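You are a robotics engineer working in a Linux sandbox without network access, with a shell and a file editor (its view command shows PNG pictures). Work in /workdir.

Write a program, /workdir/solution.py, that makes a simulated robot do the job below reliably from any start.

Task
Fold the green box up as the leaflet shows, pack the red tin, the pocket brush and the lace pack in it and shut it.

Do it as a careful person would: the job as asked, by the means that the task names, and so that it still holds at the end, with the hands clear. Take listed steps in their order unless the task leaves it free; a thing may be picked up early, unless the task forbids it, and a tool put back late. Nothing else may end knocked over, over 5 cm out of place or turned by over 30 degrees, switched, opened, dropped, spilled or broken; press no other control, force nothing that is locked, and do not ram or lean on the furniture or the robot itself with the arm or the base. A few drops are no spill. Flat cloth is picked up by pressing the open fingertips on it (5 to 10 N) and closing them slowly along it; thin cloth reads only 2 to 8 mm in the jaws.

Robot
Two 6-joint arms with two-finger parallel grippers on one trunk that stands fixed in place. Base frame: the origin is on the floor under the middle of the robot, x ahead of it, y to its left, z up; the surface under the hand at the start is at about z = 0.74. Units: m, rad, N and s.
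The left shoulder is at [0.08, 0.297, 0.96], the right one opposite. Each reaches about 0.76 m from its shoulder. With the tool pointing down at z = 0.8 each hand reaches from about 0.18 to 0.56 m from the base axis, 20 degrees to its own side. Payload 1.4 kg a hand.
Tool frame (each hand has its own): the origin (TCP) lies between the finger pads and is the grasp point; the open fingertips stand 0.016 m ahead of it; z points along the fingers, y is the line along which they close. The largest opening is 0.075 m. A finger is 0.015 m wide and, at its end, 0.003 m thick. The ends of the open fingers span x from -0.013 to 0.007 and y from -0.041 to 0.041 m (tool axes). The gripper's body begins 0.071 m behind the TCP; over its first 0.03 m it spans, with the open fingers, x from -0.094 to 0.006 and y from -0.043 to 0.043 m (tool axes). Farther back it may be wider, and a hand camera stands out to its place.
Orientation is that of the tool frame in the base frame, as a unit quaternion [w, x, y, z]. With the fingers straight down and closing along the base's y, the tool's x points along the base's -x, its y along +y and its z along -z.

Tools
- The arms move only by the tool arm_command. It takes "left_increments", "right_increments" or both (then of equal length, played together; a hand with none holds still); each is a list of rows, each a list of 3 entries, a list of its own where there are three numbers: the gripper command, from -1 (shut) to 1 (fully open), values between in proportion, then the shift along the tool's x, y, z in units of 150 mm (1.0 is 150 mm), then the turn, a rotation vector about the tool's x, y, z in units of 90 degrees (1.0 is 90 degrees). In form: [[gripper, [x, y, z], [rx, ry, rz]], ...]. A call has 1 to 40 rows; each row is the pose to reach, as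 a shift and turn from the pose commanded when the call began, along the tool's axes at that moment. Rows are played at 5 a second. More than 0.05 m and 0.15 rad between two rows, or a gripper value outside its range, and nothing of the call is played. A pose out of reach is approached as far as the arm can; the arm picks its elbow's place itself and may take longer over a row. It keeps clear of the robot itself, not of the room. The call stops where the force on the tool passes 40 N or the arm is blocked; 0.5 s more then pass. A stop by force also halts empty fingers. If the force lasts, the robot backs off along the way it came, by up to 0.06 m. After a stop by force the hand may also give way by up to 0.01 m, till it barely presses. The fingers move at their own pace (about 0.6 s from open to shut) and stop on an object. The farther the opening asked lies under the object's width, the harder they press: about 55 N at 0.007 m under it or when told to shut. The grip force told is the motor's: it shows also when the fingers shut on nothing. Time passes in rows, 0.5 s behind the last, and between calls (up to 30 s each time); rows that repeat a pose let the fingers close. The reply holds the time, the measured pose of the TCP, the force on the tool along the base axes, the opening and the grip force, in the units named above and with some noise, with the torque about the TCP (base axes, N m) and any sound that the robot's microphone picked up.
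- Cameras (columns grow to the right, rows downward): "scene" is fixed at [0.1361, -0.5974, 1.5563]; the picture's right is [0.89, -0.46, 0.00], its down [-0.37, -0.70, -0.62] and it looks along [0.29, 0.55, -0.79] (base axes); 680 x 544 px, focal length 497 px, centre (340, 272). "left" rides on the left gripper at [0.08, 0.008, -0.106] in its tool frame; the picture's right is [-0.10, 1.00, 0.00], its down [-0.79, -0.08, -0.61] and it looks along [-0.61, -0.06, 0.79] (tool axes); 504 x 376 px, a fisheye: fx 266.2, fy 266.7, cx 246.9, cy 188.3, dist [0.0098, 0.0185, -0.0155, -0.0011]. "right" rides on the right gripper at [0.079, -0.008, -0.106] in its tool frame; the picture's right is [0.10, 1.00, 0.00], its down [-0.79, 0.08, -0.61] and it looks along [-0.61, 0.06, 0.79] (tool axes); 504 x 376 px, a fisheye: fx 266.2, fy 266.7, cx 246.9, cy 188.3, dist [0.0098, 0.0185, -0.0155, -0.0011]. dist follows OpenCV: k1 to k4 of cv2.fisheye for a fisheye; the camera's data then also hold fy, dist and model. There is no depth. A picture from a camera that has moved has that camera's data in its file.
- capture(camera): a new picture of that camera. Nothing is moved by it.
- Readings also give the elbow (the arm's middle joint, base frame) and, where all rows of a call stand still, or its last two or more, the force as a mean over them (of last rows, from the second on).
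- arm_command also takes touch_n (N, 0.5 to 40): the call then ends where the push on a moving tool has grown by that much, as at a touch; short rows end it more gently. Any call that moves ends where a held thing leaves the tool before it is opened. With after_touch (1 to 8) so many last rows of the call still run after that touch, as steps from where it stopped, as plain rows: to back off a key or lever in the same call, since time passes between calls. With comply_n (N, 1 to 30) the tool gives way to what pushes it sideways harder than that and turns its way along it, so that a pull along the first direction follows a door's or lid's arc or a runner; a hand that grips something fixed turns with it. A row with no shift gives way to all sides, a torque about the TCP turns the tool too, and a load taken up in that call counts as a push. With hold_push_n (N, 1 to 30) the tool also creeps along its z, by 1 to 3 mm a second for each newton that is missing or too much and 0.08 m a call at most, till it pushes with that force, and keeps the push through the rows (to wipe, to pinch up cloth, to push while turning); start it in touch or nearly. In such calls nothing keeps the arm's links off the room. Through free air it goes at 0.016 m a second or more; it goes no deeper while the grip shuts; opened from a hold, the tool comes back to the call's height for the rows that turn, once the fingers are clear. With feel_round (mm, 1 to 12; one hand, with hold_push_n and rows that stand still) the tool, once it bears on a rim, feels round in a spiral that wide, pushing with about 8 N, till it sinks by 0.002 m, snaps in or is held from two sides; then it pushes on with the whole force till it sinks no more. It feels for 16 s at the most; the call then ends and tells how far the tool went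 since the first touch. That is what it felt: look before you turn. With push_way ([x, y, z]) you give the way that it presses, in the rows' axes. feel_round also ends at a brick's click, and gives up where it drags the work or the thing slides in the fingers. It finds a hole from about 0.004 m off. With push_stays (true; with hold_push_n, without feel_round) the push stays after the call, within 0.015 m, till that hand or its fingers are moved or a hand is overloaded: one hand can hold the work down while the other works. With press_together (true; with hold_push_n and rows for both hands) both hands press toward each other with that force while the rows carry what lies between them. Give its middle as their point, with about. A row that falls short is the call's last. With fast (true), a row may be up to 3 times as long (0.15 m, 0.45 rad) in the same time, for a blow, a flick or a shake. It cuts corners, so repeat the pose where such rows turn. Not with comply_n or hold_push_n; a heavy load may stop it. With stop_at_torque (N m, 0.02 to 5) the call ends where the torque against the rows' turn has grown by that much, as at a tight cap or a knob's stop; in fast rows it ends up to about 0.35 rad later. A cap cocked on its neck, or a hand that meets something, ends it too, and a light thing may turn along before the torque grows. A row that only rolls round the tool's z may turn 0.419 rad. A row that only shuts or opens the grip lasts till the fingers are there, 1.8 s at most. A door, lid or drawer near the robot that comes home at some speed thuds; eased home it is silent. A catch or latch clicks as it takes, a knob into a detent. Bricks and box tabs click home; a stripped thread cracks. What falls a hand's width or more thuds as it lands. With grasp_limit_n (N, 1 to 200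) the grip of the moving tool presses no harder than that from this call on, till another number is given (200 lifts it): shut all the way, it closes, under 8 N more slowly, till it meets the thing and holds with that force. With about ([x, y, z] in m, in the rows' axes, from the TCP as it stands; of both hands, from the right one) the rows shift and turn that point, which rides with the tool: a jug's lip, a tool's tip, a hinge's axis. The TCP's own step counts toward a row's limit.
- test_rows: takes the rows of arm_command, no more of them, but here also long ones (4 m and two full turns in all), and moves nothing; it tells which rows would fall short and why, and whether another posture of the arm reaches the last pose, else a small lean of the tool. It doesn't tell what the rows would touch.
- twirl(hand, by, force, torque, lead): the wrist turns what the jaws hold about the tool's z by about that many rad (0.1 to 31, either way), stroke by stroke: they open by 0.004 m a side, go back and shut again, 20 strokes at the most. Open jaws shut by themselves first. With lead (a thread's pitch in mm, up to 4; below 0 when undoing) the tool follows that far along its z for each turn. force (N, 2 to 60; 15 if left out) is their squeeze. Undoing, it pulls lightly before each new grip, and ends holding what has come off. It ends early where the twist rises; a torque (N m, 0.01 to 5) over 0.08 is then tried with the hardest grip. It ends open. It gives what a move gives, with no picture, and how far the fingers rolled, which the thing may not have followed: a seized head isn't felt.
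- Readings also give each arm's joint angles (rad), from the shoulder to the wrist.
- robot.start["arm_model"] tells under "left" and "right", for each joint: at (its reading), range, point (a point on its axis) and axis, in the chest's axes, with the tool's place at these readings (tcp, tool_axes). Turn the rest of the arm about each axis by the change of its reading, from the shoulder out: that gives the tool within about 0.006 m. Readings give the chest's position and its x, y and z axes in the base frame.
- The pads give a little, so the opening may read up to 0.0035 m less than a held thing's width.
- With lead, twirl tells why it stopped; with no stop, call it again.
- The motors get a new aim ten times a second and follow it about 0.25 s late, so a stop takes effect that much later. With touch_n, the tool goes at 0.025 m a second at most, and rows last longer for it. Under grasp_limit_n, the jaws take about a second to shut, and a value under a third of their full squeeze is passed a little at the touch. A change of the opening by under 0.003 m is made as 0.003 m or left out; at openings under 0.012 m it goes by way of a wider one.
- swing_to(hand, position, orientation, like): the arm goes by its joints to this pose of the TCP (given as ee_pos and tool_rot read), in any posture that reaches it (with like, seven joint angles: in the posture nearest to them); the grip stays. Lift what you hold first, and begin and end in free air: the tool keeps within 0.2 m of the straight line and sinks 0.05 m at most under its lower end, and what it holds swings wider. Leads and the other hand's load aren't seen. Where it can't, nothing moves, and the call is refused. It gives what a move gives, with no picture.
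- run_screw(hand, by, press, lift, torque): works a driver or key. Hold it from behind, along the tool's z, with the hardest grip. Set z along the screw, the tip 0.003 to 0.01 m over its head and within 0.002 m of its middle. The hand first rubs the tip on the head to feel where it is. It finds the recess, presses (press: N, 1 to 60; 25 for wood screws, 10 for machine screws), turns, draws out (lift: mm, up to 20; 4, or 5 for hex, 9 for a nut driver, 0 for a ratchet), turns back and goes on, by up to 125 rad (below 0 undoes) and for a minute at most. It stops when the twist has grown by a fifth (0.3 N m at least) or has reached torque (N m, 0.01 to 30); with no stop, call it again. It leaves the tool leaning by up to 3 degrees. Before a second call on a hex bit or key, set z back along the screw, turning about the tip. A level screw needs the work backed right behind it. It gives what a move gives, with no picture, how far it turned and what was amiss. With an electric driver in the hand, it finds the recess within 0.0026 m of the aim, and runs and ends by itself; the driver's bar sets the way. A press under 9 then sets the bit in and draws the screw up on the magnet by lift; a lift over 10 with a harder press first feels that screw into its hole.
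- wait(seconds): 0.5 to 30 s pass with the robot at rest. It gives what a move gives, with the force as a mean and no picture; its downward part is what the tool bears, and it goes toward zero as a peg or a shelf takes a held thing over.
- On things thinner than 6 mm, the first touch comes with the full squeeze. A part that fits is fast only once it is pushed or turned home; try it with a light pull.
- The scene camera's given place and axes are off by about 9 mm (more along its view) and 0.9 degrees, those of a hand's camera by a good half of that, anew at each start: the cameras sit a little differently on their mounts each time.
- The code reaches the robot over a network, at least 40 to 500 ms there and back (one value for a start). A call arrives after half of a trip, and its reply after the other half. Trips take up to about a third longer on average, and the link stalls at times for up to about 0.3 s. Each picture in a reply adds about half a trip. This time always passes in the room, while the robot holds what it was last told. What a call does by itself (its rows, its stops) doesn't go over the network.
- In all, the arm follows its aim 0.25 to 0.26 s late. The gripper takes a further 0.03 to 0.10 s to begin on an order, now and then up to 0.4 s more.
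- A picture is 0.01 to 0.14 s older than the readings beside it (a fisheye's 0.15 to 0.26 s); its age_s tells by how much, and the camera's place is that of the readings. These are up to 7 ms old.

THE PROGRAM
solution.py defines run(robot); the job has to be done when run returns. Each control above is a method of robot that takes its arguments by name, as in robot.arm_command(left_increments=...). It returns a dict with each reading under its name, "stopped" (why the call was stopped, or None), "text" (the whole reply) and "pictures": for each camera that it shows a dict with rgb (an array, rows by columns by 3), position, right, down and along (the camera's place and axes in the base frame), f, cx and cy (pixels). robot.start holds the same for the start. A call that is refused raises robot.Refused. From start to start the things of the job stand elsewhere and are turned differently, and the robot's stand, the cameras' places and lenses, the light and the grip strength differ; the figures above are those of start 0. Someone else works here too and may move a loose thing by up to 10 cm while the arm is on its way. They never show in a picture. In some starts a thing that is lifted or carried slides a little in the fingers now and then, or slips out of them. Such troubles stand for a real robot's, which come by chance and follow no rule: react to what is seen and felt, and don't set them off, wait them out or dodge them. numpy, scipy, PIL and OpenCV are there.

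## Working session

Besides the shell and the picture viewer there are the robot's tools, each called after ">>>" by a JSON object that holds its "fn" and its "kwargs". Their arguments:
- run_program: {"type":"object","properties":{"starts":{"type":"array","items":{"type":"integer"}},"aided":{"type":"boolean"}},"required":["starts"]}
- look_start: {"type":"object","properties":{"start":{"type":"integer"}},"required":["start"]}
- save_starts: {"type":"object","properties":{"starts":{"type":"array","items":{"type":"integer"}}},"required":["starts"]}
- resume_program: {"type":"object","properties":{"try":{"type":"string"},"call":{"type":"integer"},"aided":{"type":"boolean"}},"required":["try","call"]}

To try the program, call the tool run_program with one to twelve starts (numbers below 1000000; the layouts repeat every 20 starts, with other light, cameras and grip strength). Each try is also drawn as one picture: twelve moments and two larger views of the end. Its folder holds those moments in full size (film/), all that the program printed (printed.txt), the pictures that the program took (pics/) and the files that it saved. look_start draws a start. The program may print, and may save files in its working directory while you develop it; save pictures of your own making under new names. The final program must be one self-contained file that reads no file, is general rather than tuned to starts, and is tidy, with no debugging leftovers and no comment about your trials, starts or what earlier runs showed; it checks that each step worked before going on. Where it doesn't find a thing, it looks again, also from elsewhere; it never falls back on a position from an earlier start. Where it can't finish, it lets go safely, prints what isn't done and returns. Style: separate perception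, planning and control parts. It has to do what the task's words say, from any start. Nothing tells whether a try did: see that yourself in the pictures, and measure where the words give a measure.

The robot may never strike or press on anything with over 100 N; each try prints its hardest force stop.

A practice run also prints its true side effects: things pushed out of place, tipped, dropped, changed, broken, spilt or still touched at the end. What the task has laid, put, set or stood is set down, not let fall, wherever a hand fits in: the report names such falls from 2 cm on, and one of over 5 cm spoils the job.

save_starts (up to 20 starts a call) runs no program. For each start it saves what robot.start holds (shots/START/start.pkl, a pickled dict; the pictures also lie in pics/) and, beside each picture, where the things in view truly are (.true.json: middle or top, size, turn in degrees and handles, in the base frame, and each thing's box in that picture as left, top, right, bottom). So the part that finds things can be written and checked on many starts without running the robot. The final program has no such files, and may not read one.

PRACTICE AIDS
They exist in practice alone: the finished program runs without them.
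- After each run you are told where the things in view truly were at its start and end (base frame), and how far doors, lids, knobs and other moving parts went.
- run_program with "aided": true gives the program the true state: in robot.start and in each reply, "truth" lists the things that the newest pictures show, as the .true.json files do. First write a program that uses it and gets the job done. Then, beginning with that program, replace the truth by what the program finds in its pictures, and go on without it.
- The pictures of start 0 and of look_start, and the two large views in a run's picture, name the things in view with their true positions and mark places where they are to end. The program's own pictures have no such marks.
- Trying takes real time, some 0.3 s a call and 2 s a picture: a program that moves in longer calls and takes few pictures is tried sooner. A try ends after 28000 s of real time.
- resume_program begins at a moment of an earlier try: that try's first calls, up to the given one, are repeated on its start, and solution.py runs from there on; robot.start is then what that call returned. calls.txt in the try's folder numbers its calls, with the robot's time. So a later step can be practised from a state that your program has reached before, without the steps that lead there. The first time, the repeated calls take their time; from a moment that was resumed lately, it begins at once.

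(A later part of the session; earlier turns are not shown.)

```bash
cd /workdir; cat src/d_vision.py
```

```text
# =============================================================================
# Perception
# =============================================================================

FINGERTIP_MARKS = np.array([[6.4, -39, 16], [6.4, 39, 16]]) * MM


class View:
    """One picture with its lens and the best known pose of its camera."""

    def __init__(self, picture, name, tint=None):
        self.name, self.rgb = name, np.asarray(picture["rgb"])
        u, _, vt = np.linalg.svd(np.column_stack([picture["right"], picture["down"], picture["along"]]))
        self.given = self.pose = Pose(picture["position"], u @ vt)
        self.focal = np.array([picture["f"], picture.get("fy", picture["f"])], float)
        self.centre = np.array([picture["cx"], picture["cy"]], float)
        self.lens = np.array(picture["dist"], float) if picture.get("model") == "fisheye" else None
        self.doubt = (0.02, 0.08)
        self.read = None
        self.blocked = np.zeros(self.rgb.shape[:2], np.float32)
        self.balance(self.table_tint() if tint is None else tint)

    def balance(self, tint):
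        """Takes a colour cast out of the picture."""
        self.tint, self.colour = tint, (self.rgb / tint).astype(np.float32)
        r, g, b = self.colour.transpose(2, 0, 1)
        self.green = cv2.GaussianBlur(np.minimum(g - r, 2 * (g - b)) / (g + r + 14), (0, 0), 0.7)
        self.bright = cv2.GaussianBlur(np.ascontiguousarray(g), (0, 0), 0.6)

    def table_tint(self):
        """The colour in which the grey table shows."""
        pixels = self.project(grid((0.27, 0.6), (-0.55, 0.3), 0.01, TABLE_Z))
        colours = sample(self.rgb.astype(np.float32), pixels[self.shows(pixels)]) + 1
        tints = colours / colours[:, 1:2]
        tints = tints[(colours[:, 1] > 60) & (tints[:, 0] > 0.86) & (tints[:, 2] > 0.72)]
        return np.median(tints, axis=0) if len(tints) > 30 else np.ones(3)

    def stretch(self, angle):
        a2 = angle * angle
        return 1 + a2 * (self.lens[0] + a2 * (self.lens[1] + a2 * (self.lens[2] + a2 * self.lens[3])))

    def project(self, points, pose=None):
        pose = pose or self.pose
        q = (np.asarray(points, float) - pose.p) @ pose.R
        if self.lens is None:
            return q[..., :2] / np.maximum(q[..., 2:], 1e-3) * self.focal + self.centre
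        r = np.linalg.norm(q[..., :2], axis=-1) + 1e-12
        angle = np.minimum(np.arctan2(r, q[..., 2]), 1.5)
        return q[..., :2] * (angle * self.stretch(angle) / r)[..., None] * self.focal + self.centre

    def rays(self, pixels):
        m = (np.asarray(pixels, float) - self.centre) / self.focal
        r = np.linalg.norm(m, axis=-1) + 1e-12
        angle = np.arctan(r) if self.lens is None else np.minimum(r, 1.5)
        for _ in range(0 if self.lens is None else 5):
            angle = np.minimum(r / self.stretch(angle), 1.5)
        return np.concatenate([m * (np.sin(angle) / r)[..., None], np.cos(angle)[..., None]], -1) @ self.pose.R.T

    def block(self, centres, radii, own=False):
        """Marks the parts of the picture that some balls hide."""
        if own:
            kept = np.r_[:FINGER_COUNT + 15]
            centres, radii = centres[kept], radii[kept] + np.where(kept < FINGER_COUNT, 2 * MM, 5 * MM)
        ring = np.radians(np.arange(0, 360, 30))
        ring = np.outer(np.cos(ring), self.pose.R[:, 0]) + np.outer(np.sin(ring), self.pose.R[:, 1])
        rims = self.project(centres[:, None] + ring * radii[:, None, None]).astype(np.int32)
        ahead = (centres - self.pose.p) @ self.pose.R[:, 2] > radii
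        half = FINGER_COUNT // 2
        groups = [np.r_[:half], np.r_[half:2 * half], np.r_[2 * half:2 * half + 12]]
        groups += [np.r_[k - 1, k] for k in range(2 * half + 13, len(centres)) if k != 2 * half + 18]
        for group in groups:
            if ahead[group].any():
                cv2.fillConvexPoly(self.blocked, cv2.convexHull(rims[group[ahead[group]]].reshape(-1, 2)), 1.0)

    def shows(self, pixels, border=4):
        height, width = self.blocked.shape
        inside = np.all((pixels > border) & (pixels < np.array([width, height]) - 1 - border), -1)
        if self.lens is not None:
            inside &= np.linalg.norm((pixels - self.centre) / self.focal, axis=-1) < 1.06
        return inside & (sample(self.blocked, pixels) < 0.5)


def grid(xs, ys, step, z):
    x, y = np.meshgrid(np.arange(*xs, step), np.arange(*ys, step), indexing="ij")
    return np.stack([x, y, np.full(x.shape, z)], -1)


def sample(image, pixels):
    flat = np.asarray(pixels, np.float32).reshape(-1, 2)
    if not len(flat):
        return np.zeros(pixels.shape[:-1] + image.shape[2:], image.dtype)
    grid = np.resize(flat, (-(-len(flat) // 1024), 1024, 2))
    values = cv2.remap(image, grid[..., 0], grid[..., 1], cv2.INTER_LINEAR, borderMode=cv2.BORDER_REPLICATE)
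    return values.reshape((-1,) + image.shape[2:])[:len(flat)].reshape(pixels.shape[:-1] + image.shape[2:])


def find_fingertips(views):
    """Pixels of the two open fingertips, from pictures of one hand over changing backgrounds."""
    bright = np.percentile([view.bright for view in views], 85, axis=0).astype(np.float32)
    tips = []
    for u, v in np.round(views[0].project(views[0].read(FINGERTIP_MARKS), views[0].given)).astype(int):
        window = cv2.resize(bright[v - 35:v + 45, u - 45:u + 45], None, fx=4, fy=4, interpolation=cv2.INTER_CUBIC)
        dark = window < 0.55 * np.percentile(window, 5) + 0.45 * np.median(window[:80])
        _, labels, stats, _ = cv2.connectedComponentsWithStats(dark.astype(np.uint8))
        finger = labels == 1 + stats[1:, cv2.CC_STAT_AREA].argmax()
        top = np.flatnonzero(finger.sum(1) >= 8)[0]
        tips.append([(np.flatnonzero(finger[top + 8]).mean() + 0.5) / 4 - 45.5 + u, top / 4 - 35.5 + v])
    return np.array(tips)


class Outline:
    """The points of the box's outline in one view, matched to edges found in the picture."""

    def __init__(self, view, box, reach):
        frames = box.frames()
        panel, local, points, outward, along = [], [], [], [], []
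        for k, (name, frame) in enumerate(frames.items()):
            xyz, out = EDGES[name]
            eye = frame.inverse()(view.pose.p)
            cut_edge_seen = np.sum((eye - xyz) * out, 1) > 0
            xyz = xyz + np.outer(np.where(cut_edge_seen, -0.5 * MM, 1.5 * MM) * np.sign(eye[2]), UP)
            panel.append(np.full(len(xyz), k))
            local.append(xyz)
            points.append(frame(xyz))
            outward.append((out + np.outer(np.where(cut_edge_seen, -0.1, 0.1) * np.sign(eye[2]), UP)) @ frame.R.T)
            along.append(np.cross(UP, out) @ frame.R.T)
        panel, local, points, outward, along = map(np.concatenate, (panel, local, points, outward, along))
        pixels = view.project(points)
        tangent = view.project(points + along * MM) - pixels
        normal = tangent[:, ::-1] * [1, -1] / (np.linalg.norm(tangent, axis=1)[:, None] + 1e-9)
        normal *= np.where(np.sum(normal * (view.project(points + outward * MM) - pixels), 1) < 0, -1, 1)[:, None]
        keep = np.flatnonzero(view.shows(pixels))
        for distance in (1.5, 4.0, 7.0):
            keep = keep[box.depths(view.pose.p, view.rays(pixels[keep] + normal[keep] * distance), frames)[1] < 0]
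        found, shift = self.search(view, pixels[keep], normal[keep], reach)
        self.view, self.expected = view, panel[keep]
        keep = keep[found]
        self.panel, self.local, self.normal = panel[keep], local[keep], normal[keep]
        self.target = pixels[keep] + self.normal * shift[found, None]

    @staticmethod
    def search(view, pixels, normal, reach):
        """The step from green to anything else that lies nearest along each normal."""
        steps = np.arange(-reach - 3, reach + 3.1, 0.5)
        lines = pixels[:, None] + normal[:, None] * steps[:, None]
        green, rows = sample(view.green, lines), np.arange(len(pixels))
        drop = np.where((green[:, :-6] > 0.12) & (green[:, 6:] < 0.1), green[:, :-6] - green[:, 6:], 0)
        drop *= np.exp(-0.5 * (steps[3:-3] / reach) ** 2)
        best = drop.argmax(1)
        window = best[:, None] + np.arange(6)
        weight = np.maximum(green[:, :-1] - green[:, 1:], 0)[rows[:, None], window] ** 2 + 1e-12
        shift = np.sum(weight * (steps[window] + 0.25), 1) / weight.sum(1) + 0.5
        edge = pixels + normal * shift[:, None]
        lit = sample(view.bright, edge + normal * 3.5) > 0.55 * sample(view.bright, edge - normal * 2)
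        return (drop[rows, best] > 0.08) & lit & view.shows(edge + normal * 2), shift

    def linearise(self, box, free):
        """Pixel errors and their slopes by the box's pose, the free hinges and the camera's pose."""
        frames, view = box.frames(), self.view
        R = np.array([frame.R for frame in frames.values()])[self.panel]
        points = np.einsum("nij,nj->ni", R, self.local) + np.array([frame.p for frame in frames.values()])[self.panel]
        pixels = view.project(points)
        slope = np.column_stack([np.sum((view.project(points + step) - pixels) * self.normal, 1) / 1e-5
                                 for step in np.eye(3) * 1e-5])
        by_box = [slope, np.cross(points - box.pose.p, slope)]
        for name in free:
            moved = np.array([name in hinges_above(other) for other in frames])[self.panel]
            frame, panel = frames[name], PANELS[name]
            by_box.append((np.cross(points - frame(panel.pivot), slope) @ frame.R @ panel.axis * moved)[:, None])
        by_camera = -np.hstack([slope, np.cross(points - view.pose.p, slope)])
        return np.sum((pixels - self.target) * self.normal, 1), np.hstack(by_box), by_camera


class Fit:
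    """Adjusts a box (and, a little, the cameras) until its outline lies on the edges in the views."""

    def __init__(self, views, box, slide, hinges=None, reaches=(16, 10, 6, 4, 3), tip=1e-4):
        hinges = hinges or {}
        self.views, self.free = [copy.copy(view) for view in views], list(hinges)
        spread = np.r_[slide, slide, tip / 10, tip, tip, slide * 8, np.radians(list(hinges.values())),
                       np.repeat([view.doubt for view in views], 3)]
        own = 6 + len(hinges)
        x = np.zeros(len(spread))

        def apply():
            self.box = Box(box.pose.nudged(x[:6]), box.angles | {
                name: box.angles[name] + math.degrees(change) for name, change in zip(hinges, x[6:own])})
            for k, view in enumerate(self.views):
                view.pose = views[k].pose.nudged(x[own + 6 * k:own + 6 * k + 6])

        apply()
        for reach in reaches:
            self.outlines = [Outline(view, self.box, reach) for view in self.views]
            noise = max(reach / 5, 0.5)
            for _ in range(3):
                self.information, gradient, self.errors = np.diag(spread ** -2.0), x / spread ** 2, []
                for k, outline in enumerate(self.outlines):
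                    error, by_box, by_camera = outline.linearise(self.box, self.free)
                    slopes = np.zeros((len(error), len(x)))
                    slopes[:, :own], slopes[:, own + 6 * k:own + 6 * k + 6] = by_box, by_camera
                    weighted = slopes.T / (2 * noise * (1 + (error / noise) ** 2)) ** 2
                    self.information += weighted @ slopes
                    gradient += weighted @ error
                    self.errors.append(error)
                x = x - np.linalg.solve(self.information, gradient)
                apply()
        self.covariance = np.linalg.inv(self.information)
        self.doubt = dict(zip(hinges, np.degrees(np.sqrt(np.diag(self.covariance)[6:own]))))
        self.matched = sum(int(np.sum(abs(error) < 1.2)) for error in self.errors)
        self.expected = sum(len(outline.expected) for outline in self.outlines)


def calibrate(views, blank):
    """Both arms' errors and the blank's pose, from hand pictures of the flat blank."""
    sights, marks = [], []
    for view in views:
        fit = Fit([view], blank, 1e-5, reaches=(40, 30, 24, 16, 10, 6, 4, 3))
        if fit.matched >= 50 and fit.matched > 0.45 * fit.expected:
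            noise = fit.covariance[6:, 6:] + np.diag([0.5 * MM] * 3 + [0.002] * 3) ** 2
            sights.append((view, Posture(view.name, view.read), blank.pose.inverse() @ fit.views[0].pose,
                           np.linalg.cholesky(np.linalg.inv(noise)).T))
    for hand in HANDS:
        own = [view for view in views if view.name == hand]
        if sum(sight[0].name == hand for sight in sights) < 3:
            raise Failure("the %s hand's camera does not see the blank well enough" % hand)
        marks.append((own[0], find_fingertips(own)))

    def unpack(x):
        return ({hand: Calibration(hand, Calibration.MEAN + x[16 * k:16 * k + 16] * Calibration.SPREAD)
                 for k, hand in enumerate(HANDS)},
                blank.pose.nudged(np.r_[x[32:34] * 0.03, x[34] * MM, 0, 0, x[35] * 0.1]))

    def residuals(x):
        arms, pose = unpack(x)
        out = [x]
        for view, posture, seen, weight in sights:
            arm = arms[view.name]
            camera = arm.true(view.read, posture) @ arm.mount(view.read.inverse() @ view.given)
            out.append(weight @ camera.minus(pose @ seen))
        for view, tips in marks:
            mount = arms[view.name].mount(view.read.inverse() @ view.given)
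            out.append((view.project(FINGERTIP_MARKS, mount) - tips).ravel() / 0.5)
        return np.concatenate(out)

    solution = least_squares(residuals, np.zeros(36), max_nfev=6)
    solution = least_squares(residuals, solution.x, loss="soft_l1", f_scale=2.0, max_nfev=6)
    arms, pose = unpack(solution.x)
    return arms, Box(pose), float(np.sqrt(np.mean(solution.fun ** 2)))


def match_shape(ground, evidence, inside, yaws):
    """The place and yaw at which a shape covers the most evidence on a grid, and its mean evidence there."""
    cell, spectrum = ground[1, 0, 0] - ground[0, 0, 0], np.fft.rfft2(evidence)
    offsets = np.stack(np.meshgrid(*[np.fft.fftfreq(size, 1 / (size * cell)) for size in evidence.shape], indexing="ij"), -1)
    best = (-np.inf, None)
    for yaw in yaws:
        shape = inside(offsets @ turn(UP, yaw)[:2, :2])
        score = np.fft.irfft2(spectrum * np.conj(np.fft.rfft2(shape)), evidence.shape) / np.sum(shape > 0)
        if score.max() > best[0]:
            best = (score.max(), Pose.planar(*ground[np.unravel_index(score.argmax(), score.shape)], yaw))
    return best


def votes(views, ground, judge):
    """What the views that show each point of a grid say about it, added up."""
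    total = np.zeros(ground.shape[:-1])
    for view in views:
        pixels = view.project(ground)
        seen = view.shows(pixels) & ((ground - view.pose.p) @ view.pose.R[:, 2] > 0.05)
        total += seen * sample(judge(view).astype(np.float32), pixels)
    return total


def search_blank(views):
    """A coarse pose of the flat blank, or None."""
    def inside(points):
        near, shape = np.linalg.norm(points, axis=-1) < 0.37, np.zeros(points.shape[:-1])
        shape[near] = np.min([panel.beyond(points[near]) for panel in PANELS.values()], 0) < 2 * MM
        return shape

    ground = grid((-0.36, 1.175), (-0.84, 0.695), 0.006, TABLE_Z)
    evidence = votes(views, ground, lambda view: np.where(view.green > 0.12, 1.0, np.where(view.bright > 70, -0.6, -0.05)))
    score, pose = match_shape(ground, evidence, inside, range(0, 360, 4))
    return Box(pose) if score > 0.5 else None


def find_board(views):
    """The pose of the top of the wooden board on which the goods lie, or None."""
    def coloured(view):
        red, blue = view.colour[..., 0], view.colour[..., 2]
        return np.where((abs(red - blue) > 0.13 * (red + blue + 20)) & (view.green < 0.05), 1.0, -0.7)

    ground = grid((0.0, 1.023), (-0.42, 0.603), 0.004, TABLE_Z + BOARD[2])
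    score, pose = match_shape(ground, np.clip(votes(views, ground, coloured), -1, 1),
                              lambda points: np.all(abs(points) < BOARD[:2] / 2 - [0, BOARD_LABEL / 2], -1), range(0, 180, 3))
    return pose if score > 0.35 else None


def find_leaflet(scene, views, blank):
    """The leaflet's foot (x into the sheet) and width: the leaning plane on which its figures agree between pictures."""
    def figures(view):
        v, u = np.nonzero(view.green > 0.1)
        rays = view.rays(np.column_stack([u, v]))
        ground = blank.pose.inverse()(view.pose.p + rays * (TABLE_Z - view.pose.p[2]) / np.minimum(rays[:, 2:], -0.01))
        apart = np.min([panel.beyond(ground[:, :2]) for panel in PANELS.values()], 0) > 0.02
        image = np.full(view.green.shape, -0.4, np.float32)
        image[v[apart], u[apart]] = 1.0
        return cv2.GaussianBlur(image, (0, 0), 1.5), rays[apart & view.shows(np.column_stack([u, v]))]

    rays = figures(scene)[1]
    if len(rays) < 100:
        return None
    rays, images = rays[::len(rays) // 300 + 1], {view: figures(view)[0] for view in views}
    planes = [Pose.planar(x, -0.15, TABLE_Z, yaw) @ Pose(R=turn((0, 1, 0), LEAFLET_LEAN))
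              for x in np.arange(0.45, 0.9, 0.007) for yaw in range(-48, 49, 3)]
    points = np.array([scene.pose.p + rays * ((plane.p - scene.pose.p) @ plane.R[:, 0] / (rays @ plane.R[:, 0]))[:, None]
                       for plane in planes])
    scores = np.mean(np.where(points[..., 2] > TABLE_Z, votes(views, points, images.get), -1), 1)
    plane = planes[scores.argmax()]
    first, last = np.percentile((points[scores.argmax()] - plane.p) @ plane.R[:, 1], (1, 99))
    return (plane @ Pose((0, (first + last) / 2, 0)), max(last - first + 0.1, 0.48)) if scores.max() > 0.2 else None
```

```bash
cd /workdir; cat src/e_planning.py
```

```text
# =============================================================================
# Planning: waypoints, free space and ways through it
# =============================================================================

TIP, TIP_CORNERS = (0, 0, 16), (-5.5, 6.5)
DOWN = axes_zx(-UP, (-1, 0, 0))
HAND_CAMERA, SIGHT_LINE = np.array([0.08, 0.0, -0.106]), unit([-0.37, 0.0, 0.93])
TABLE_BEGINS = 0.25


class Way:
    """A waypoint: a true tool pose, the opening, the wrench that the tool exerts and the folds that it has made there."""

    def __init__(self, pose, opening, wrench=None, folds=None):
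        self.pose, self.opening, self.folds = pose, opening, folds
        self.wrench = np.zeros(6) if wrench is None else wrench

    def pushing(self, force, at=TIP):
        """The same waypoint with a force exerted at a point of the tool (mm)."""
        force = np.asarray(force, float)
        return Way(self.pose, self.opening, self.wrench + np.r_[force, cross(self.pose.R @ at * MM, force)], self.folds)

    def folding(self, folds):
        return Way(self.pose, self.opening, self.wrench, folds)

    def moved(self, shift):
        return Way(shift @ self.pose, self.opening, (self.wrench.reshape(2, 3) @ shift.R.T).ravel(), self.folds)

    def backed(self, distance):
        """The waypoint some mm back along the fingers."""
        return Way(self.pose.shifted(-self.pose.R[:, 2] * distance * MM), self.opening, None, self.folds)

    def raised(self, height):
        return Way(self.pose.shifted(UP * height * MM), self.opening, None, self.folds)


def place(R, point, opening, at=TIP):
    """The waypoint that puts a point of the tool (mm) on a point of the room, with an opening in mm."""
    return Way(Pose(np.asarray(point) - R @ at * MM, R), opening * MM)


class Stroke:
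    """Waypoints played at a speed in mm a row, and a pause after them. A firm stroke may use so many N to keep its path."""

    def __init__(self, ways, speed=10, hold=0.0, firm=0.0, until_click=False, **options):
        self.ways, self.speed, self.hold, self.firm = ways, speed, hold, firm
        self.until_click, self.options = until_click, options


class Option:
    """One way to do something, whose strokes are worked out only when asked for."""

    def __init__(self, penalty, make, *arguments, pins=None):
        self.penalty, self.make, self.arguments, self.pins = penalty, make, arguments, pins

    def strokes(self):
        return self.make(*self.arguments)


class Pins:
    """Options for steadying the box with the other hand, `during` some strokes that bring it to `folds`."""

    def __init__(self, options, touched, folds=None, during=slice(None), need=9.0):
        self.options, self.touched, self.folds, self.during, self.need = options, touched, folds or {}, during, need


class Action:
    """All the options for one step, what the fingers may touch in it, and the folds that it should leave."""

    def __init__(self, name, options, touched, outcome=None, hands=HANDS):
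        self.name, self.options, self.touched, self.outcome, self.hands = name, options, touched, outcome or {}, hands


class Plan:
    """The chosen option, with the hand that does it and the other hand's pin."""

    def __init__(self, action, hand, option, pin, rating):
        self.action, self.hand, self.option, self.strokes, self.pin = action, hand, option, option.strokes, pin
        self.rating, self.worth = rating, rating - option.penalty


class Slab:
    """A cuboid to keep clear of."""

    def __init__(self, pose, size):
        self.pose, self.half = pose, np.array(size) / 2

    def distance(self, points):
        outside = abs((points - self.pose.p) @ self.pose.R) - self.half
        return np.linalg.norm(np.maximum(outside, 0), axis=-1) + np.minimum(outside.max(-1), 0)


ROBOT_PLATE = Slab(Pose((-0.025, 0, 0.775)), (0.35, 0.8, 0.2))
ROBOT_POST = Slab(Pose((0, 0, 1.3)), (0.08, 0.08, 0.8))


def other(hand):
    return HANDS[1 - HANDS.index(hand)]


class Planner:
    """Judges and finds moves among the box, the other things on the table and the robot itself."""

    def __init__(self, arms):
        self.arms, self.slabs = arms, {}
        self.box, self.frames = None, []

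    def set_box(self, box, *or_else):
        """Sets the box to plan for, and other states that it may be in and that are to be kept clear of too."""
        self.box, self.frames = box, [named for state in (box, *or_else) for named in state.frames().items()]

    def clearance(self, hand, way, touched=None):
        """The least gap to things in the room; the fingers may meet the table and what is `touched`."""
        centres, radii = arm_balls(hand, way.pose, way.opening)
        skip = 0 if touched is None else FINGER_COUNT
        gaps = centres[:, 2] - TABLE_Z
        gaps[:skip] = np.inf
        for name, frame in self.box.folded(way.folds).frames().items() if way.folds else self.frames:
            local = (centres - frame.p) @ frame.R
            gap = np.hypot(np.maximum(PANELS[name].beyond(local[:, :2]), 0), local[:, 2]) - CARD / 2
            if skip and (name in touched or frame.R[2, 2] > 0.995 and frame.p[2] < TABLE_Z + 2 * CARD):
                gap[:skip] = np.inf
            gaps = np.minimum(gaps, gap)
        for name, slab in self.slabs.items():
            first = skip if skip and name in touched else 0
            gaps[first:] = np.minimum(gaps[first:], slab.distance(centres[first:]))
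        return float((gaps - radii).min())

    def self_clearance(self, hand, command, opening, partner):
        """What is left of the gap that the robot keeps between a commanded hand and the rest of itself."""
        centres, radii = arm_balls(hand, command, opening)
        gaps = np.minimum(ROBOT_PLATE.distance(centres), ROBOT_POST.distance(centres)) - 0.01
        gaps[-4:] = np.inf
        if partner is not None:
            others, sizes = partner
            gaps = np.minimum(gaps, (np.linalg.norm(centres[:, None] - others, axis=-1) - sizes).min(1) - 0.015)
        return float((gaps - radii).min())

    def balls(self, hand, way):
        return arm_balls(hand, self.arms.command(hand, way), way.opening)

    def rate(self, hand, strokes, touched=(), partner=None, floor=-np.inf, shift=None):
        """How comfortable a move is: 1 is ample, below 0 cannot be done. `partner` is the other arm's balls."""
        ways = [way for stroke in strokes for way in stroke.ways]
        ways = [stroke.ways[-1] for stroke in strokes][::-1] + ways[::max(1, len(ways) // 8)]
        rating, rolls, commands = 1.0, [], []
        for k, way in enumerate(ways):
            ways[k] = way.moved(shift) if shift else way
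            if Posture(hand, ways[k].pose).margin < -0.25:
                return -1.0
            commands.append(self.arms.command(hand, ways[k], 1))
            posture = Posture(hand, commands[-1])
            rolls.append(posture.joints[5])
            rating = min(rating, (posture.margin - 0.03) / 0.25)
            if rating <= floor:
                return rating
        if np.abs(np.diff(rolls[len(strokes):])).max(initial=0) > 2.0:
            return -1.0
        for way, command in zip(ways, commands):
            rating = min(rating, self.self_clearance(hand, command, way.opening, partner) / 0.012)
            rating = min(rating, self.clearance(hand, way, touched) / 0.012) if rating > floor else rating
            if rating <= floor:
                break
        return rating

    def with_box(self, box):
        planner = copy.copy(self)
        planner.set_box(box)
        return planner

    def plan(self, action, least=0.0, pose=None, enough=np.inf):
        """The best way to do an action, or None; with `pose`, as if the box stood there."""
        planner, shift = self, None
        if pose:
            planner, shift = self.with_box(Box(pose, self.box.angles)), pose @ self.box.pose.inverse()
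        best, worth = None, -np.inf
        for option in sorted(action.options, key=lambda option: option.penalty):
            for hand in action.hands:
                floor = max(worth + option.penalty, least)
                if floor >= 1 or best and best.rating >= enough:
                    return best
                rating, pin = planner.rate(hand, option.strokes, action.touched, None, floor, shift), None
                if rating > floor and option.pins:
                    steady, pin = planner.beside(hand, option, floor, shift)
                    rating = min(rating, steady) if pin else rating - option.pins.need
                if rating > floor:
                    best, worth = Plan(action, hand, option, pin, rating), rating - option.penalty
        return best

    def beside(self, hand, option, floor, shift):
        """The best pin for the other hand that stays clear of a move, with its rating."""
        pins = option.pins
        ways = [way for stroke in option.strokes[pins.during] for way in stroke.ways]
        ways = ways[::-max(1, len(ways) // 6)]
        partner = tuple(map(np.concatenate, zip(*[self.balls(hand, way.moved(shift) if shift else way) for way in ways])))
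        planner, best, worth = self.with_box(self.box.folded(pins.folds)), (0.0, None), -np.inf
        for pin in sorted(pins.options, key=lambda option: option.penalty):
            if max(worth + pin.penalty, floor) >= 1:
                break
            least = max(worth + pin.penalty, floor)
            rating = planner.rate(other(hand), pin.strokes[1:2], pins.touched, partner, least, shift)
            if rating > least and self.rate(other(hand), pin.strokes[:1], pins.touched, None, 0.1, shift) > 0.1:
                best, worth = (rating, pin.strokes), rating - pin.penalty
        return best

    def elbow_room(self, pose):
        """The least gap between the card and what else stands about, were the box at a pose."""
        frames = Box(pose, self.box.angles).frames()
        points = np.vstack([frame(EDGES[name][0][::3]) for name, frame in frames.items()])
        return min(slab.distance(points).min() for slab in [ROBOT_PLATE, *self.slabs.values()])

    def places(self, station):
        """Places on the table to which the box can slide freely, those nearest to a station first."""
        def remoteness(place):
            return np.linalg.norm(place * [0.0015, 0.001, 0.003])

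        here = self.box.pose
        on_lid = self.box.angles["front"] > 60 and self.box.angles["back"] < 10
        corners = np.array([[x, y, 0] for x in (-88, 88) for y in (-82, 240 if on_lid else 82)]) * MM
        wanted = min(0.008, self.elbow_room(here) - 0.003)
        changes = np.array(list(itertools.product(range(-45, 76, 15), range(-400, 401, 20), range(-40, 41, 8))), float)
        for dx, dy, yaw in sorted(changes, key=remoteness):
            pose = station.nudged(np.array([dx * MM, dy * MM, 0, 0, 0, math.radians(yaw)]))
            if (abs(pose.p[1]) < 0.3 and pose(corners)[:, 0].min() > TABLE_BEGINS and self.elbow_room(pose) > 0.01
                    and all(self.elbow_room(here.towards(pose, share)) > wanted for share in (0.2, 0.4, 0.6, 0.8))):
                yield pose

    def viewpoint(self, hand, target, bearing, lean=0.0, pitch=0.0, distance=0.29):
        """A waypoint from which a hand's camera, facing a bearing, sees a point clear of the fingers; or None."""
        heading = math.degrees(math.atan2(*(target - ARM_BASE[hand])[1::-1]))
        for more in (0, 12, 24, 36, 48):
            R = (turn(UP, heading) @ turn((1, 0, 0), lean) @ turn((0, 1, 0), -pitch - more)
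                 @ turn(UP, bearing - heading) @ DOWN)
            way = Way(Pose(target - R @ (HAND_CAMERA + distance * SIGHT_LINE), R), MAX_GAP)
            if self.rate(hand, [Stroke([way])], floor=0.6) > 0.6 and self.clearance(hand, way) > 0.03:
                return way
        return None

    def lifted(self, hand, way, height):
        """A reachable waypoint about `height` above another."""
        inward = unit((ARM_BASE[hand] - way.pose.p) * [1, 1, 0])
        for pull in np.arange(0, 0.2, 0.02):
            pose = way.pose.shifted(UP * height + inward * pull)
            if Posture(hand, self.arms.calibration[hand].read(pose, 1)).margin > 0.05:
                return Way(pose, way.opening)
        return way

    def sweep(self, hand, start, goal):
        """Waypoints along which the joints turn evenly."""
        arm = self.arms.calibration[hand]
        first, last = (Posture(hand, arm.read(way.pose)).joints for way in (start, goal))
        count = math.ceil(max(np.max(abs(last - first) * [1.6, 1.6, 1.3, 1, 1, 1]) / 0.115, 1))
        return [Way(arm.true(forward(hand, first + (last - first) * share)),
                    start.opening + (goal.opening - start.opening) * share)
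                for share in np.arange(1, count) / count] + [goal]

    def transit(self, hand, goal, margin=0.015):
        """A free way from where a hand is to a waypoint, lifted as high as that takes."""
        start = Way(self.arms.way[hand].pose, self.arms.way[hand].opening)
        partner = self.balls(other(hand), self.arms.way[other(hand)])

        def room(way):
            return min(self.clearance(hand, way),
                       self.self_clearance(hand, self.arms.command(hand, way, 1), way.opening, partner) + 0.01)

        wanted = min(margin, room(start) - 0.002, room(goal) - 0.002)
        best = (-np.inf, None)
        for level in (None, 0.86, 0.9, 0.95, 1.0, 1.06):
            stops = [start, goal]
            if level:
                stops[1:1] = [self.lifted(hand, way, level - way.pose.p[2]) for way in stops if way.pose.p[2] < level]
            path = [way for a, b in zip(stops, stops[1:]) for way in self.sweep(hand, a, b)]
            gap = min(map(room, path))
            if gap >= wanted:
                return path
            best = max(best, (gap, path), key=lambda found: found[0])
        return best[1]
```

```bash
cd /workdir; cat src/f_folds.py src/g_actions.py
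```

```text
# =============================================================================
# Planning: the strokes that fold a crease
# =============================================================================

KEEP = 0.57  # the share of a held fold that the card keeps
GOODS_SQUEEZE = 9.0


def polar(radius, degrees):
    return radius * np.array([math.cos(math.radians(degrees)), math.sin(math.radians(degrees))])


def spaced(first, last, step):
    return np.linspace(first, last, max(1, math.ceil(abs(last - first) / step)) + 1)


class Stance:
    """How a hand stands at a crease: spun about its fingers, and tilted along the crease.

    Points are (x, z) in mm in the crease's frame; `lean` turns the hand the way the crease folds.
    """

    def __init__(self, crease, spin, tilt):
        self.crease = crease
        self.R = turn((1, 0, 0), tilt) @ axes_zy(-UP, (1, 0, 0)) @ turn(UP, spin)
        self.outer = round(self.R[0, 1])
        slope = self.R[2, 0] if abs(tilt) < 60 else 0
        self.corner = TIP[0] if abs(slope) < 0.05 else TIP_CORNERS[int(slope < 0)]

    def way(self, point, lean, gap, finger=0, opening=None, force=(0, 0)):
        """Puts the outer (1) or inner (-1) fingertip, or the middle between them (0), on a point."""
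        at = (self.corner, self.outer * finger * gap / 2, 16)
        way = place(self.crease.R @ turn((0, -1, 0), lean) @ self.R, self.crease([point[0] * MM, 0, point[1] * MM]),
                    gap if opening is None else opening, at)
        return way.pushing(self.crease.R @ [force[0], 0, force[1]], at)


def pry(stance, length, angle, top):
    """Lifts a panel off the table: one fingertip presses it by the crease, the other grips its edge."""
    foot, gap = 5.0, length - 5.0

    def held(lean, opening, press):
        point = polar(foot + lean / 12, lean) + polar(1.5, lean + 90)
        return stance.way(point, lean - 3, gap, -1, opening, (0, -press))

    def spread(height, inner=0.0, outer=0.0):
        way = stance.way((foot - 2, height), -2.8, gap + 6, -1, force=(0, -inner))
        return way.pushing(-UP * outer, (stance.corner, stance.outer * (gap + 6) / 2, 16))

    eased = 0.55 * top + 8
    gripping = held(0, 0, 20).pushing(-UP * 3, (stance.corner, stance.outer * gap / 2, 16))
    return [Stroke([spread(30 + length * math.sin(math.radians(angle))), spread(10)], 10),
            Stroke([spread(1.5), spread(1.5, 20, 3)], 5),
            Stroke([gripping] * 3, 10, hold=0.5, grasp_limit_n=15),
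            Stroke([gripping] * 3 + [held(lean, 0, 21) for lean in spaced(0, top, 10)], 6, hold=2.0),
            Stroke([held(eased, 0, 18)], 10),
            Stroke([held(eased, gap + 12, 6), held(eased, gap + 12, 0).backed(25)], 10, grasp_limit_n=200)]


def swing(stance, radius, angle, top, press, hold):
    """Turns a clamped panel about its crease, holds it there, eases it back and lets go."""
    def held(at, gap=0, force=0):
        return stance.way(polar(radius, at), at - 90, gap).pushing(-UP * force)

    rest = max(KEEP * top + 3, min(angle, 80))
    return [Stroke([held(at, 0, press) for at in spaced(angle, top, 12)], 11, hold=hold),
            Stroke([held(at) for at in spaced(top, rest, 12)] + [held(rest, gap) for gap in (12, 20, 28)], 12)]


def raise_and_swing(stance, length, angle, top):
    """Shuts the jaws on a half-raised panel while lifting with its edge, then swings it on to `top`."""
    depth = min(length * math.sin(math.radians(angle)) - 3, 24)

    def closing(at, slack=0.0, force=0.0):
        gap = depth / math.tan(math.radians(at)) + 3 / math.sin(math.radians(at))
        tip = polar(length, at) + [1.5 + slack, -depth]
        return stance.way(tip, 0, min(gap + 2 * slack, 75), 1, force=(0, -force))

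    around = closing(angle, 6)
    gaps = spaced(depth / math.tan(math.radians(angle)), 0, 3.5)
    strokes = [Stroke([around.backed(depth + 15), around], 10),
               Stroke([closing(math.degrees(math.atan2(depth, gap)), 0, 3) for gap in gaps], 6),
               *swing(stance, length - depth, 90, top, 4, 7.0)]
    return strokes + [Stroke([strokes[-1].ways[-1].backed(depth + 15)], 15)]


def press_over(stance, length, angle, top):
    """Presses on the edge of a standing panel and walks it over and down."""
    def on_edge(at, force, above=0.0):
        tip = polar(length, at) + [1.5, 1.5 * abs(math.cos(math.radians(at))) + above]
        return stance.way(tip, 0, 0, force=(-0.25 * force if at < 115 else 0, -force))

    rest = KEEP * top
    return [Stroke([on_edge(angle, 0, 25), on_edge(angle, 0, 5)], 10),
            Stroke([on_edge(angle, 0), on_edge(angle + 2, 5)], 4),
            Stroke([on_edge(at, np.interp(at, (110, 150), (5, 8))) for at in spaced(angle, top, 12)[1:]], 6, hold=9.0,
                   firm=10, settle=1.2),
            Stroke([on_edge(at, 0) for at in spaced(top, rest + 15, 10)] + [on_edge(rest + 15, 0, 25)], 8)]


def roll_ear(stance, angle, top):
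    """Clamps an upright ear from above and rolls it about its crease."""
    around = stance.way(polar(36, angle), angle - 90, 30)
    strokes = [Stroke([around.backed(40), around], 10), *swing(stance, 36, angle, top, 5, 6.0)]
    return strokes + [Stroke([strokes[-1].ways[-1].backed(40)], 15)]


def carry(stance, angle, shift):
    """Clamps a standing wall and slides the whole box by a rigid shift."""
    around, held = (stance.way(polar(34, angle), angle - 90, gap) for gap in (30, 0))
    count = math.ceil(max(np.linalg.norm((shift @ held.pose).minus(held.pose) * [1, 1, 1, 0, 0, 0.3]) / 0.03, 1))
    ways = [Way((held.pose.towards(shift @ held.pose, share)).shifted(UP * MM), 0.0) for share in np.arange(count + 1) / count]
    free = Way(ways[-1].pose, around.opening)
    return [Stroke([around.backed(40), around], 10), Stroke([held] * 2), Stroke(ways, 12),
            Stroke([free, free, free.backed(40)], 12)]


def roll_over(stance, pried):
    """Raises the front wall and rolls the inner wall over it.

    The inner fingertip pushes near the rim, so that the rim's crease gives first, then slides down to the tabs.
    The outer finger takes over the front wall, and the jaws squeeze the tabs over the base to their slots.
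    """
    front, rim, inner = (PANELS[name].length for name in ("front", "rim", "inner"))
    #          front wall, rim, inner wall, fingertip from the edge, lean, outer finger's slack
    stages = np.array([[0, 0, pried, 18, -30, 0], [35, 4, pried + 5, 21, -30, 10], [65, 6, pried + 8, 25, -25, 20],
                       [88, 8, pried + 12, 30, -18, 20], [90, 25, 38, 32, -12, 16], [90, 55, 40, 32, -8, 12],
                       [90, 80, 42, 31, -4, 5], [90, 90, 45, 22, 0, 0], [90, 90, 50, 12, 2, 0], [90, 90, 62, 11, 3, 0],
                       [90, 88, 74, 11, 3, 0]])

    def way(up, over, down, inset, lean, slack):
        edge = polar(front, up) + polar(rim, up + over) + polar(inner, up + over + down)
        slope, across = max(up + over + down, 105 + lean), polar(1, lean)
        tip = edge - polar(inset, slope) + polar(3, slope - 90) + polar(2.1, lean - 45)
        gap = (polar(front, up) + polar(1.5, up - 90) - tip) @ across + slack
        return stance.way(tip, lean, float(np.clip(min(gap, (tip[1] - 8) / max(-across[1], 0.01)), 0, 75)), -1)

    def run(first, last):
        return [way(*np.array([np.interp(at, range(len(stages)), column) for column in stages.T]))
                for at in spaced(first, last, 0.34)]

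    def pinch(gap):
        return stance.way((-0.5, 15), 3, gap, 1, gap if gap > 10 else 0)

    def lever(lean, couple, press):
        held = stance.way(np.array([-3.5, front]) + polar(43, lean - 90), lean, 9.8, 1, 0, (0, -press))
        held.wrench[3:] += stance.crease.R @ [0, -couple, 0]
        return held

    begin, free = way(*stages[0]), stance.way((-3.4, 19), 0, 30)
    before = Way(begin.pose.shifted(stance.crease.R[:, 0] * 10 * MM), 0.0)
    return [Stroke([before.raised(35), before], 10), Stroke(run(0, 3), 8, firm=8), Stroke(run(3, 10), 5, firm=12),
            Stroke([pinch(gap) for gap in (19, 15, 9.8, 9.8, 9.8, 9.8)], 5),
            Stroke([lever(*step) for step in ((3, 1, 14), (5, 1.8, 16), (8, 2.4, 18), (12, 2.6, 18), (14, 2.8, 18))], 5,
                   until_click=True),
            Stroke([lever(3, 0, 0)] + [free] * 3 + [free.backed(70)], 12)]


def lid_point(back, lid, along, off):
    """A point so many mm along the lid and off its outside, in the frame of the back wall's crease."""
    return polar(PANELS["back"].length, back) + polar(along, back + lid) + polar(off, back + lid - 90)


def flap_point(back, lid, flap, along, off):
    slope = back + lid + flap
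    return lid_point(back, lid, PANELS["lid"].length, 0) + polar(along, slope) + polar(off, slope - 90)


def lift_lid(box, along, spin, tilt, top):
    """Starts the back wall's crease: the clamped flap lifts the lid off the table, pulling it straight."""
    back, lid, flap = (box.angles[name] for name in ("back", "lid", "flap"))

    def held(at, gap=0, pull=0):
        folds = {"back": at, "lid": lid + pull * 3}
        stance = Stance(box.folded(folds).crease("flap", along), spin, tilt)
        return stance.way(polar(26, flap), flap - 90, gap, force=(pull, 0)).folding(folds)

    rest = KEEP * top - 9
    return [Stroke([held(back, 28).backed(40), held(back, 28)], 10), Stroke([held(back)] * 2),
            Stroke([held(at, 0, min(at - back, 16) / 8) for at in spaced(back, top, 8)], 12, hold=5.0),
            Stroke([held(at) for at in spaced(top, rest, 8)] + [held(rest, 32)] * 2 + [held(rest, 32).backed(45)], 14)]


def on_lid(stance, folds, lean, gap, off=0.0, force=0.0):
    """Puts the rear fingertip on the outside of the lid, or its flank under the lid's edge while that is low."""
    edge, slope = lid_point(folds["back"], folds["lid"], PANELS["lid"].length, 0), folds["back"] + folds["lid"]
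    slope = max(slope, 106 + lean)
    blunt = 3 * max(1 - gap / 6, 0) * max(math.sin(math.radians(lean - slope + 270)), 0)
    tip = edge - polar(min(48, edge[1] - 18), slope) + polar(3 + blunt + off, slope - 90) + polar(2.1, lean - 135)
    return stance.way(tip, lean, gap, 1, force=polar(force, slope + 105)).folding(folds)


def raise_back(stance, back, lid, top):
    """Stands the back wall up by pushing on the lid, holds it there and lets it spring back."""
    def way(wall, bend=0.0, off=0.0, force=0.0):
        return on_lid(stance, {"back": wall, "lid": lid + bend}, -50, 0, off, force)

    rest = KEEP * top - 7
    return [Stroke([way(back, 0, 14).backed(50), way(back, 0, 14)], 10),
            Stroke([way(wall, min(wall - back, 12), 0, 2) for wall in spaced(back, top, 9)], 9, hold=7.0, firm=5),
            Stroke([way(wall) for wall in spaced(top, rest, 10)] + [way(rest, 0, 18), way(rest, 0, 18).backed(60)], 14)]


def shut(stance, back, lid, flap):
    """Pushes the lid over with the rear fingertip; the front one folds the flap in behind the rim."""
    def way(wall, cover, lean, gap, off=0.0, force=0.0, tuck=flap):
        return on_lid(stance, {"back": wall, "lid": cover, "flap": tuck}, lean, gap, off, force)

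    def tucking(cover, tuck, force):
        reach = lid_point(90, cover, 105, 3) - flap_point(90, cover, tuck, 33, 3)
        lean, gap = math.degrees(math.atan2(reach[1], reach[0])), np.linalg.norm(reach) - 3
        push = polar(force, cover + 255)
        return way(90, cover, lean, gap, 0, 1, tuck).pushing(stance.crease.R @ [push[0], 0, push[1]],
                                                             (stance.corner, -stance.outer * gap / 2, 16))

    bent = min(lid + (90 - back) / 3, 50)
    before, flush = way(back, lid, -50, 0, 15), way(90, 90, 0, 51, tuck=90)
    rising = [way(wall, np.interp(wall, (back, 90), (lid, bent)), -50, 0, 0, 1.5) for wall in spaced(back, 90, 8)]
    over = [way(90, cover, -48, 0, 0, 2) for cover in spaced(bent, 55, 8)[1:]]
    return [Stroke([before.backed(50), before], 10), Stroke(rising + over, 8, firm=5),
            Stroke([way(90, 55, -42, 72, 0, 2), way(90, 58, -22, 72, 0, 2), tucking(60, flap, 0)], 6, firm=5),
            Stroke([tucking(61, tuck, 5) for tuck in spaced(flap, 114, 11)[1:]], 5, firm=7, settle=1.5),
            Stroke([tucking(cover, 114, 5) for cover in spaced(61, 76, 4)[1:]], 5, firm=7),
            Stroke([way(90, 79, 14, 54, 0, 2, 95), way(90, 84, 0, 54, 0, 3, 92)], 5),
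            Stroke([flush.pushing(-UP * force) for force in (4, 12)], 5, hold=1.5),
            Stroke([flush, flush.raised(60)], 10)]


def pin(R, point, opening, force, drag=(0, 0, 0)):
    """Presses the fingertips on a point of the card, and takes them off again."""
    down = place(R, point, opening)
    approach = [down.raised(12).backed(55), down.raised(8)]
    return [Stroke(approach, 15), Stroke([down, down.pushing(-UP * force), down.pushing(drag - UP * force)], 6),
            Stroke([down] + approach[::-1], 15)]


def grip_on(item, R):
    """The tool pose whose pads lie over the middle of an item, the fingertips just clear of what it rests on."""
    pad, half = np.array([-3, 0, 8]) * MM, item.half[1]
    lowest = min((R @ (np.array([x * MM, y, TIP_AHEAD]) - pad))[2] for x in TIP_CORNERS for y in (-half, half))
    return Pose(item.pose.p + UP * (3 * MM - item.half[2] - lowest) - R @ pad, R)


def pick(item, R):
    around = Way(grip_on(item, R), min(2 * item.half[1] + 26 * MM, MAX_GAP))
    held = Way(around.pose, 2 * item.half[1] - 12 * MM)
    return [Stroke([around.backed(20).raised(30), around.backed(20), around], 8),
            Stroke([held] * 7, grasp_limit_n=GOODS_SQUEEZE), Stroke([held.raised(20), held.backed(20).raised(30)], 10)]


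def put(pose, width):
    held, free = Way(pose, width - 12 * MM), Way(pose, width + 8 * MM)
    return [Stroke([held.backed(40).raised(45), held.backed(20).raised(10), held.raised(8)], 10),
            Stroke([held, held.pushing(-UP * 2)], 4), Stroke([free] * 4, grasp_limit_n=200),
            Stroke([free.backed(20), free.backed(40).raised(45)], 10)]


def rake(item, way, distance, tilt, spin):
    """Draws an item some way nearer with the fingertips hooked behind it."""
    R = axes_zx(-UP - way * math.tan(math.radians(tilt)), way) @ turn(UP, spin)
    corner, hook = (TIP_CORNERS[1], 0, 16) if spin == 0 else TIP, 8 * MM
    behind = abs(way @ item.pose.R[:, :2]) @ item.half[:2] + hook * math.tan(math.radians(tilt + (spin != 0) * 12))
    first, last = (place(R, item.pose.p + way * (along - behind) + UP * (item.half[2] - hook), 0, corner)
                   for along in (-8 * MM, distance))
    return [Stroke([first.raised(25).backed(15), first.raised(14), first], 8), Stroke([last], 6),
            Stroke([last.raised(14), last.raised(25).backed(15)], 8)]


# =============================================================================
# Planning: the options for each step
# =============================================================================

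SIDES = [("side", 1), ("side", -1)]
WINGS = [("wing", 1), ("wing", -1)]
FRONT_EARS = [("front ear", 1), ("front ear", -1)]
BACK_EARS = [("back ear", 1), ("back ear", -1)]
FRONT = ["front", "rim", "inner"] + FRONT_EARS
LID = ["back", "lid", "flap"] + WINGS


def both(*values):
    return [sign * value for value in values for sign in ((1, -1) if value else (1,))]


def stances(box, name, spins, tilts, alongs):
    creases = {along: box.crease(name, along) for along in alongs}
    return [(abs(tilt) / 150 + abs(along) / 400, Stance(creases[along], spin, tilt))
            for spin, tilt, along in itertools.product(spins, tilts, alongs)]


def presses(box, spots, leans, tilts, spins, force, drag=0.0):
    """Options for pressing on a spot of the box, the hand leaning over to its front; earlier values are preferred."""
    def make(spot, lean, tilt, spin):
        R = box.pose.R @ turn((1, 0, 0), lean) @ turn((0, 1, 0), tilt) @ axes_zy(-UP, (1, 0, 0)) @ turn(UP, spin)
        return pin(R, box.at(*spot), 0, force, box.way(0, 1, 0) * drag)

    return [Option(k / 40 + j / 20 + abs(tilt) / 200, make, spot, lean, tilt, spin)
            for (k, spot), (j, lean), tilt, spin in itertools.product(enumerate(spots), enumerate(leans), tilts, spins)]


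def fold_action(box, name, top):
    """The next stage in creasing a panel that lies on the table, until it has been held at `top`."""
    length, angle = PANELS[name].length, box.angles[name]
    if angle < 14:
        return Action("pry", [Option(penalty + (50 - lean) / 60, pry, stance, length, angle, lean)
                              for penalty, stance in stances(box, name, (0, 180), both(0, 15), both(0, 20))
                              for lean in (50, 42, 35)], family(name), {name: 21})
    if angle < 62 or top < 135:
        return Action("swing", [Option(penalty + (min(top, 140) - reach) / 120, raise_and_swing, stance, length, angle, reach)
                                for penalty, stance in stances(box, name, (0, 180), both(0, 20, 35), both(0, 25))
                                for reach in ({top} if top < 135 else (140, 130, 120, 112))], family(name), {name: 76})
    return Action("press", [Option(penalty, press_over, stance, length, angle, top)
                            for penalty, stance in stances(box, name, (90, -90), both(0, 20), both(0, 20))],
                  family(name), {name: 90})


def ear_action(box, name):
    angle, up = box.angles[name], np.sign(box.crease(name).R[2, 1])
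    pins = Pins(presses(box, [(0, -180, 3), (60, -185, 3), (-60, -185, 3)], (25, 45), both(0, 25), (0, 90, 180, 270), 7)
                + presses(box, [(0, 180, 3), (0, 250, 3)], (-25, -45), both(0, 25), (0, 90, 180, 270), 7), ["inner", "lid"])
    return Action("ear", [Option(abs(tilt) / 150 + (145 - top) / 30, roll_ear,
                                 Stance(box.crease(name, up * 8), spin, tilt - up * 90), angle, top, pins=pins)
                          for spin, tilt, top in itertools.product((0, 180), both(0, 10, 20), (145, 138))],
                  [name, PANELS[name].parent], {name: 85})


def roll_action(box):
    pins = Pins(presses(box, [(0, 30, 3)], (-25, -15, -35), both(0, 20), (90, 270), 11), ["base"], during=slice(2, 4))
    return Action("roll", [Option(penalty, roll_over, stance, box.angles["inner"], pins=pins)
                           for penalty, stance in stances(box, "front", (0, 180), both(0, 12, 25, 35), (0,))],
                  FRONT, dict.fromkeys(FRONT, 90))


def seat_action(box):
    spots = [(x, -76, 65) for x in both(0, 30)]
    return Action("seat", presses(box, spots, (-10, -20, 0), both(0, 20, 35), (0, 90, 180, 270), 21), FRONT)


def base_pins(box, folds):
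    return Pins(presses(box, [(0, y, 3) for y in (5, -10, 20)], (25, 32, 18), both(0, 15), (0, 90, 180, 270), 12),
                ["base"], folds)


def lift_action(box):
    pins = base_pins(box, {"back": 55})
    return Action("lift", [Option((50 - top) / 40 + abs(tilt) / 150 + abs(along) / 400, lift_lid, box, along, spin, tilt, top,
                                  pins=pins)
                           for top, spin, tilt, along in itertools.product((50, 42), (0, 180), both(0, 15, 30), both(0, 25))],
                  LID, {"back": 18})


def raise_action(box):
    back, lid = box.angles["back"], box.angles["lid"]
    pins = {top: base_pins(box, {"back": top, "lid": lid + 12}) for top in (89, 82, 75)}
    return Action("raise", [Option(penalty + (89 - top) / 40, raise_back, stance, back, lid, top, pins=pins[top])
                            for penalty, stance in stances(box, "back", (0, 180), both(0, 15, 30), (0,))
                            for top in pins], LID, {"back": 42})


def shut_action(box):
    pins = {side: Pins(presses(box, [(side * x, -78, 62) for x in (35, 48)], (70, 64, 76), both(0, 20), (90, 270), 16, 4),
                       FRONT, {"back": 90, "lid": 55}, slice(2, 5)) for side in (1, -1)}
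    return Action("shut", [Option(abs(tilt) / 150 + abs(along) / 200, shut, Stance(box.crease("back", along), spin, tilt),
                                  *(box.angles[name] for name in LID[:3]), pins=pins[np.sign(along)])
                           for spin, tilt, along in itertools.product((0, 180), both(0, 10, 20, 28), both(25, 40))],
                  LID + FRONT, dict.fromkeys(LID + BACK_EARS, 90))


def drag_action(box, goal):
    shift = goal @ box.pose.inverse()
    return Action("drag", [Option(penalty, carry, stance, box.angles[name], shift) for name in SIDES if box.angles[name] > 60
                           for penalty, stance in stances(box, name, (0, 180), both(0, 20, 35), both(0, 25))], SIDES)


def item_yaws(name):
    return range(0, 360, 30 if name == "red tin" else 180)


def pick_action(name, item):
    def make(yaw, tilt, lean):
        spun = Slab(item.pose @ Pose(R=turn(UP, yaw)), 2 * item.half)
        return pick(spun, spun.pose.R @ turn((1, 0, 0), lean) @ turn((0, 1, 0), tilt) @ DOWN)

    return Action("pick", [Option(abs(tilt) / 150 + abs(lean) / 50, make, yaw, tilt, lean)
                           for yaw, tilt, lean in itertools.product(item_yaws(name), both(0, 12, 24, 34), both(0, 8))],
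                  [name, "board"])


def rake_action(name, item, hand, distance):
    inward = unit((ARM_BASE[hand] - item.pose.p) * [1, 1, 0])
    way = item.pose.R[:, 1] * np.sign(item.pose.R[:, 1] @ inward)
    way = way if way @ inward > 0.6 else inward
    return Action("rake", [Option(tilt / 150 + abs(spin) / 900, rake, item, way, distance, tilt, spin)
                           for tilt, spin in itertools.product((10, 20, 28, 36, 44, 52), both(0, 90))],
                  [name, "board"], hands=[hand])


def put_action(box, name, hand, grip):
    """`grip` is the item's pose in the tool's frame. The flat goods lie on the robot's side of the box, the tin beyond."""
    near, size = -np.sign(box.pose.R[0, 0]), GOODS[name]
    x, y = {"red tin": (-45, 6), "pocket brush": (30, 34), "lace pack": (30, -19)}[name]

    def make(yaw, dx, dy, lean):
        tipped = turn((1, 0, 0), lean)
        lift = CARD + size[2] / 2 + size[1] / 2 * abs(tipped[2, 1])
        pose = box.pose @ Pose(((x + dx) * near * MM, (y + dy) * MM, lift), turn(UP, yaw) @ tipped)
        return put(pose @ grip.inverse(), size[1])

    shifts = [(0, 0), (0, -16), (0, 16)] if name == "red tin" else [(0, 0), (-4, 3)]
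    return Action("put", [Option(math.hypot(*shift) / 200 + abs(lean) / 60, make, yaw, *shift, lean)
                          for yaw, shift, lean in itertools.product(item_yaws(name), shifts, both(0, 8, 15))],
                  ["base", name], hands=[hand])
```

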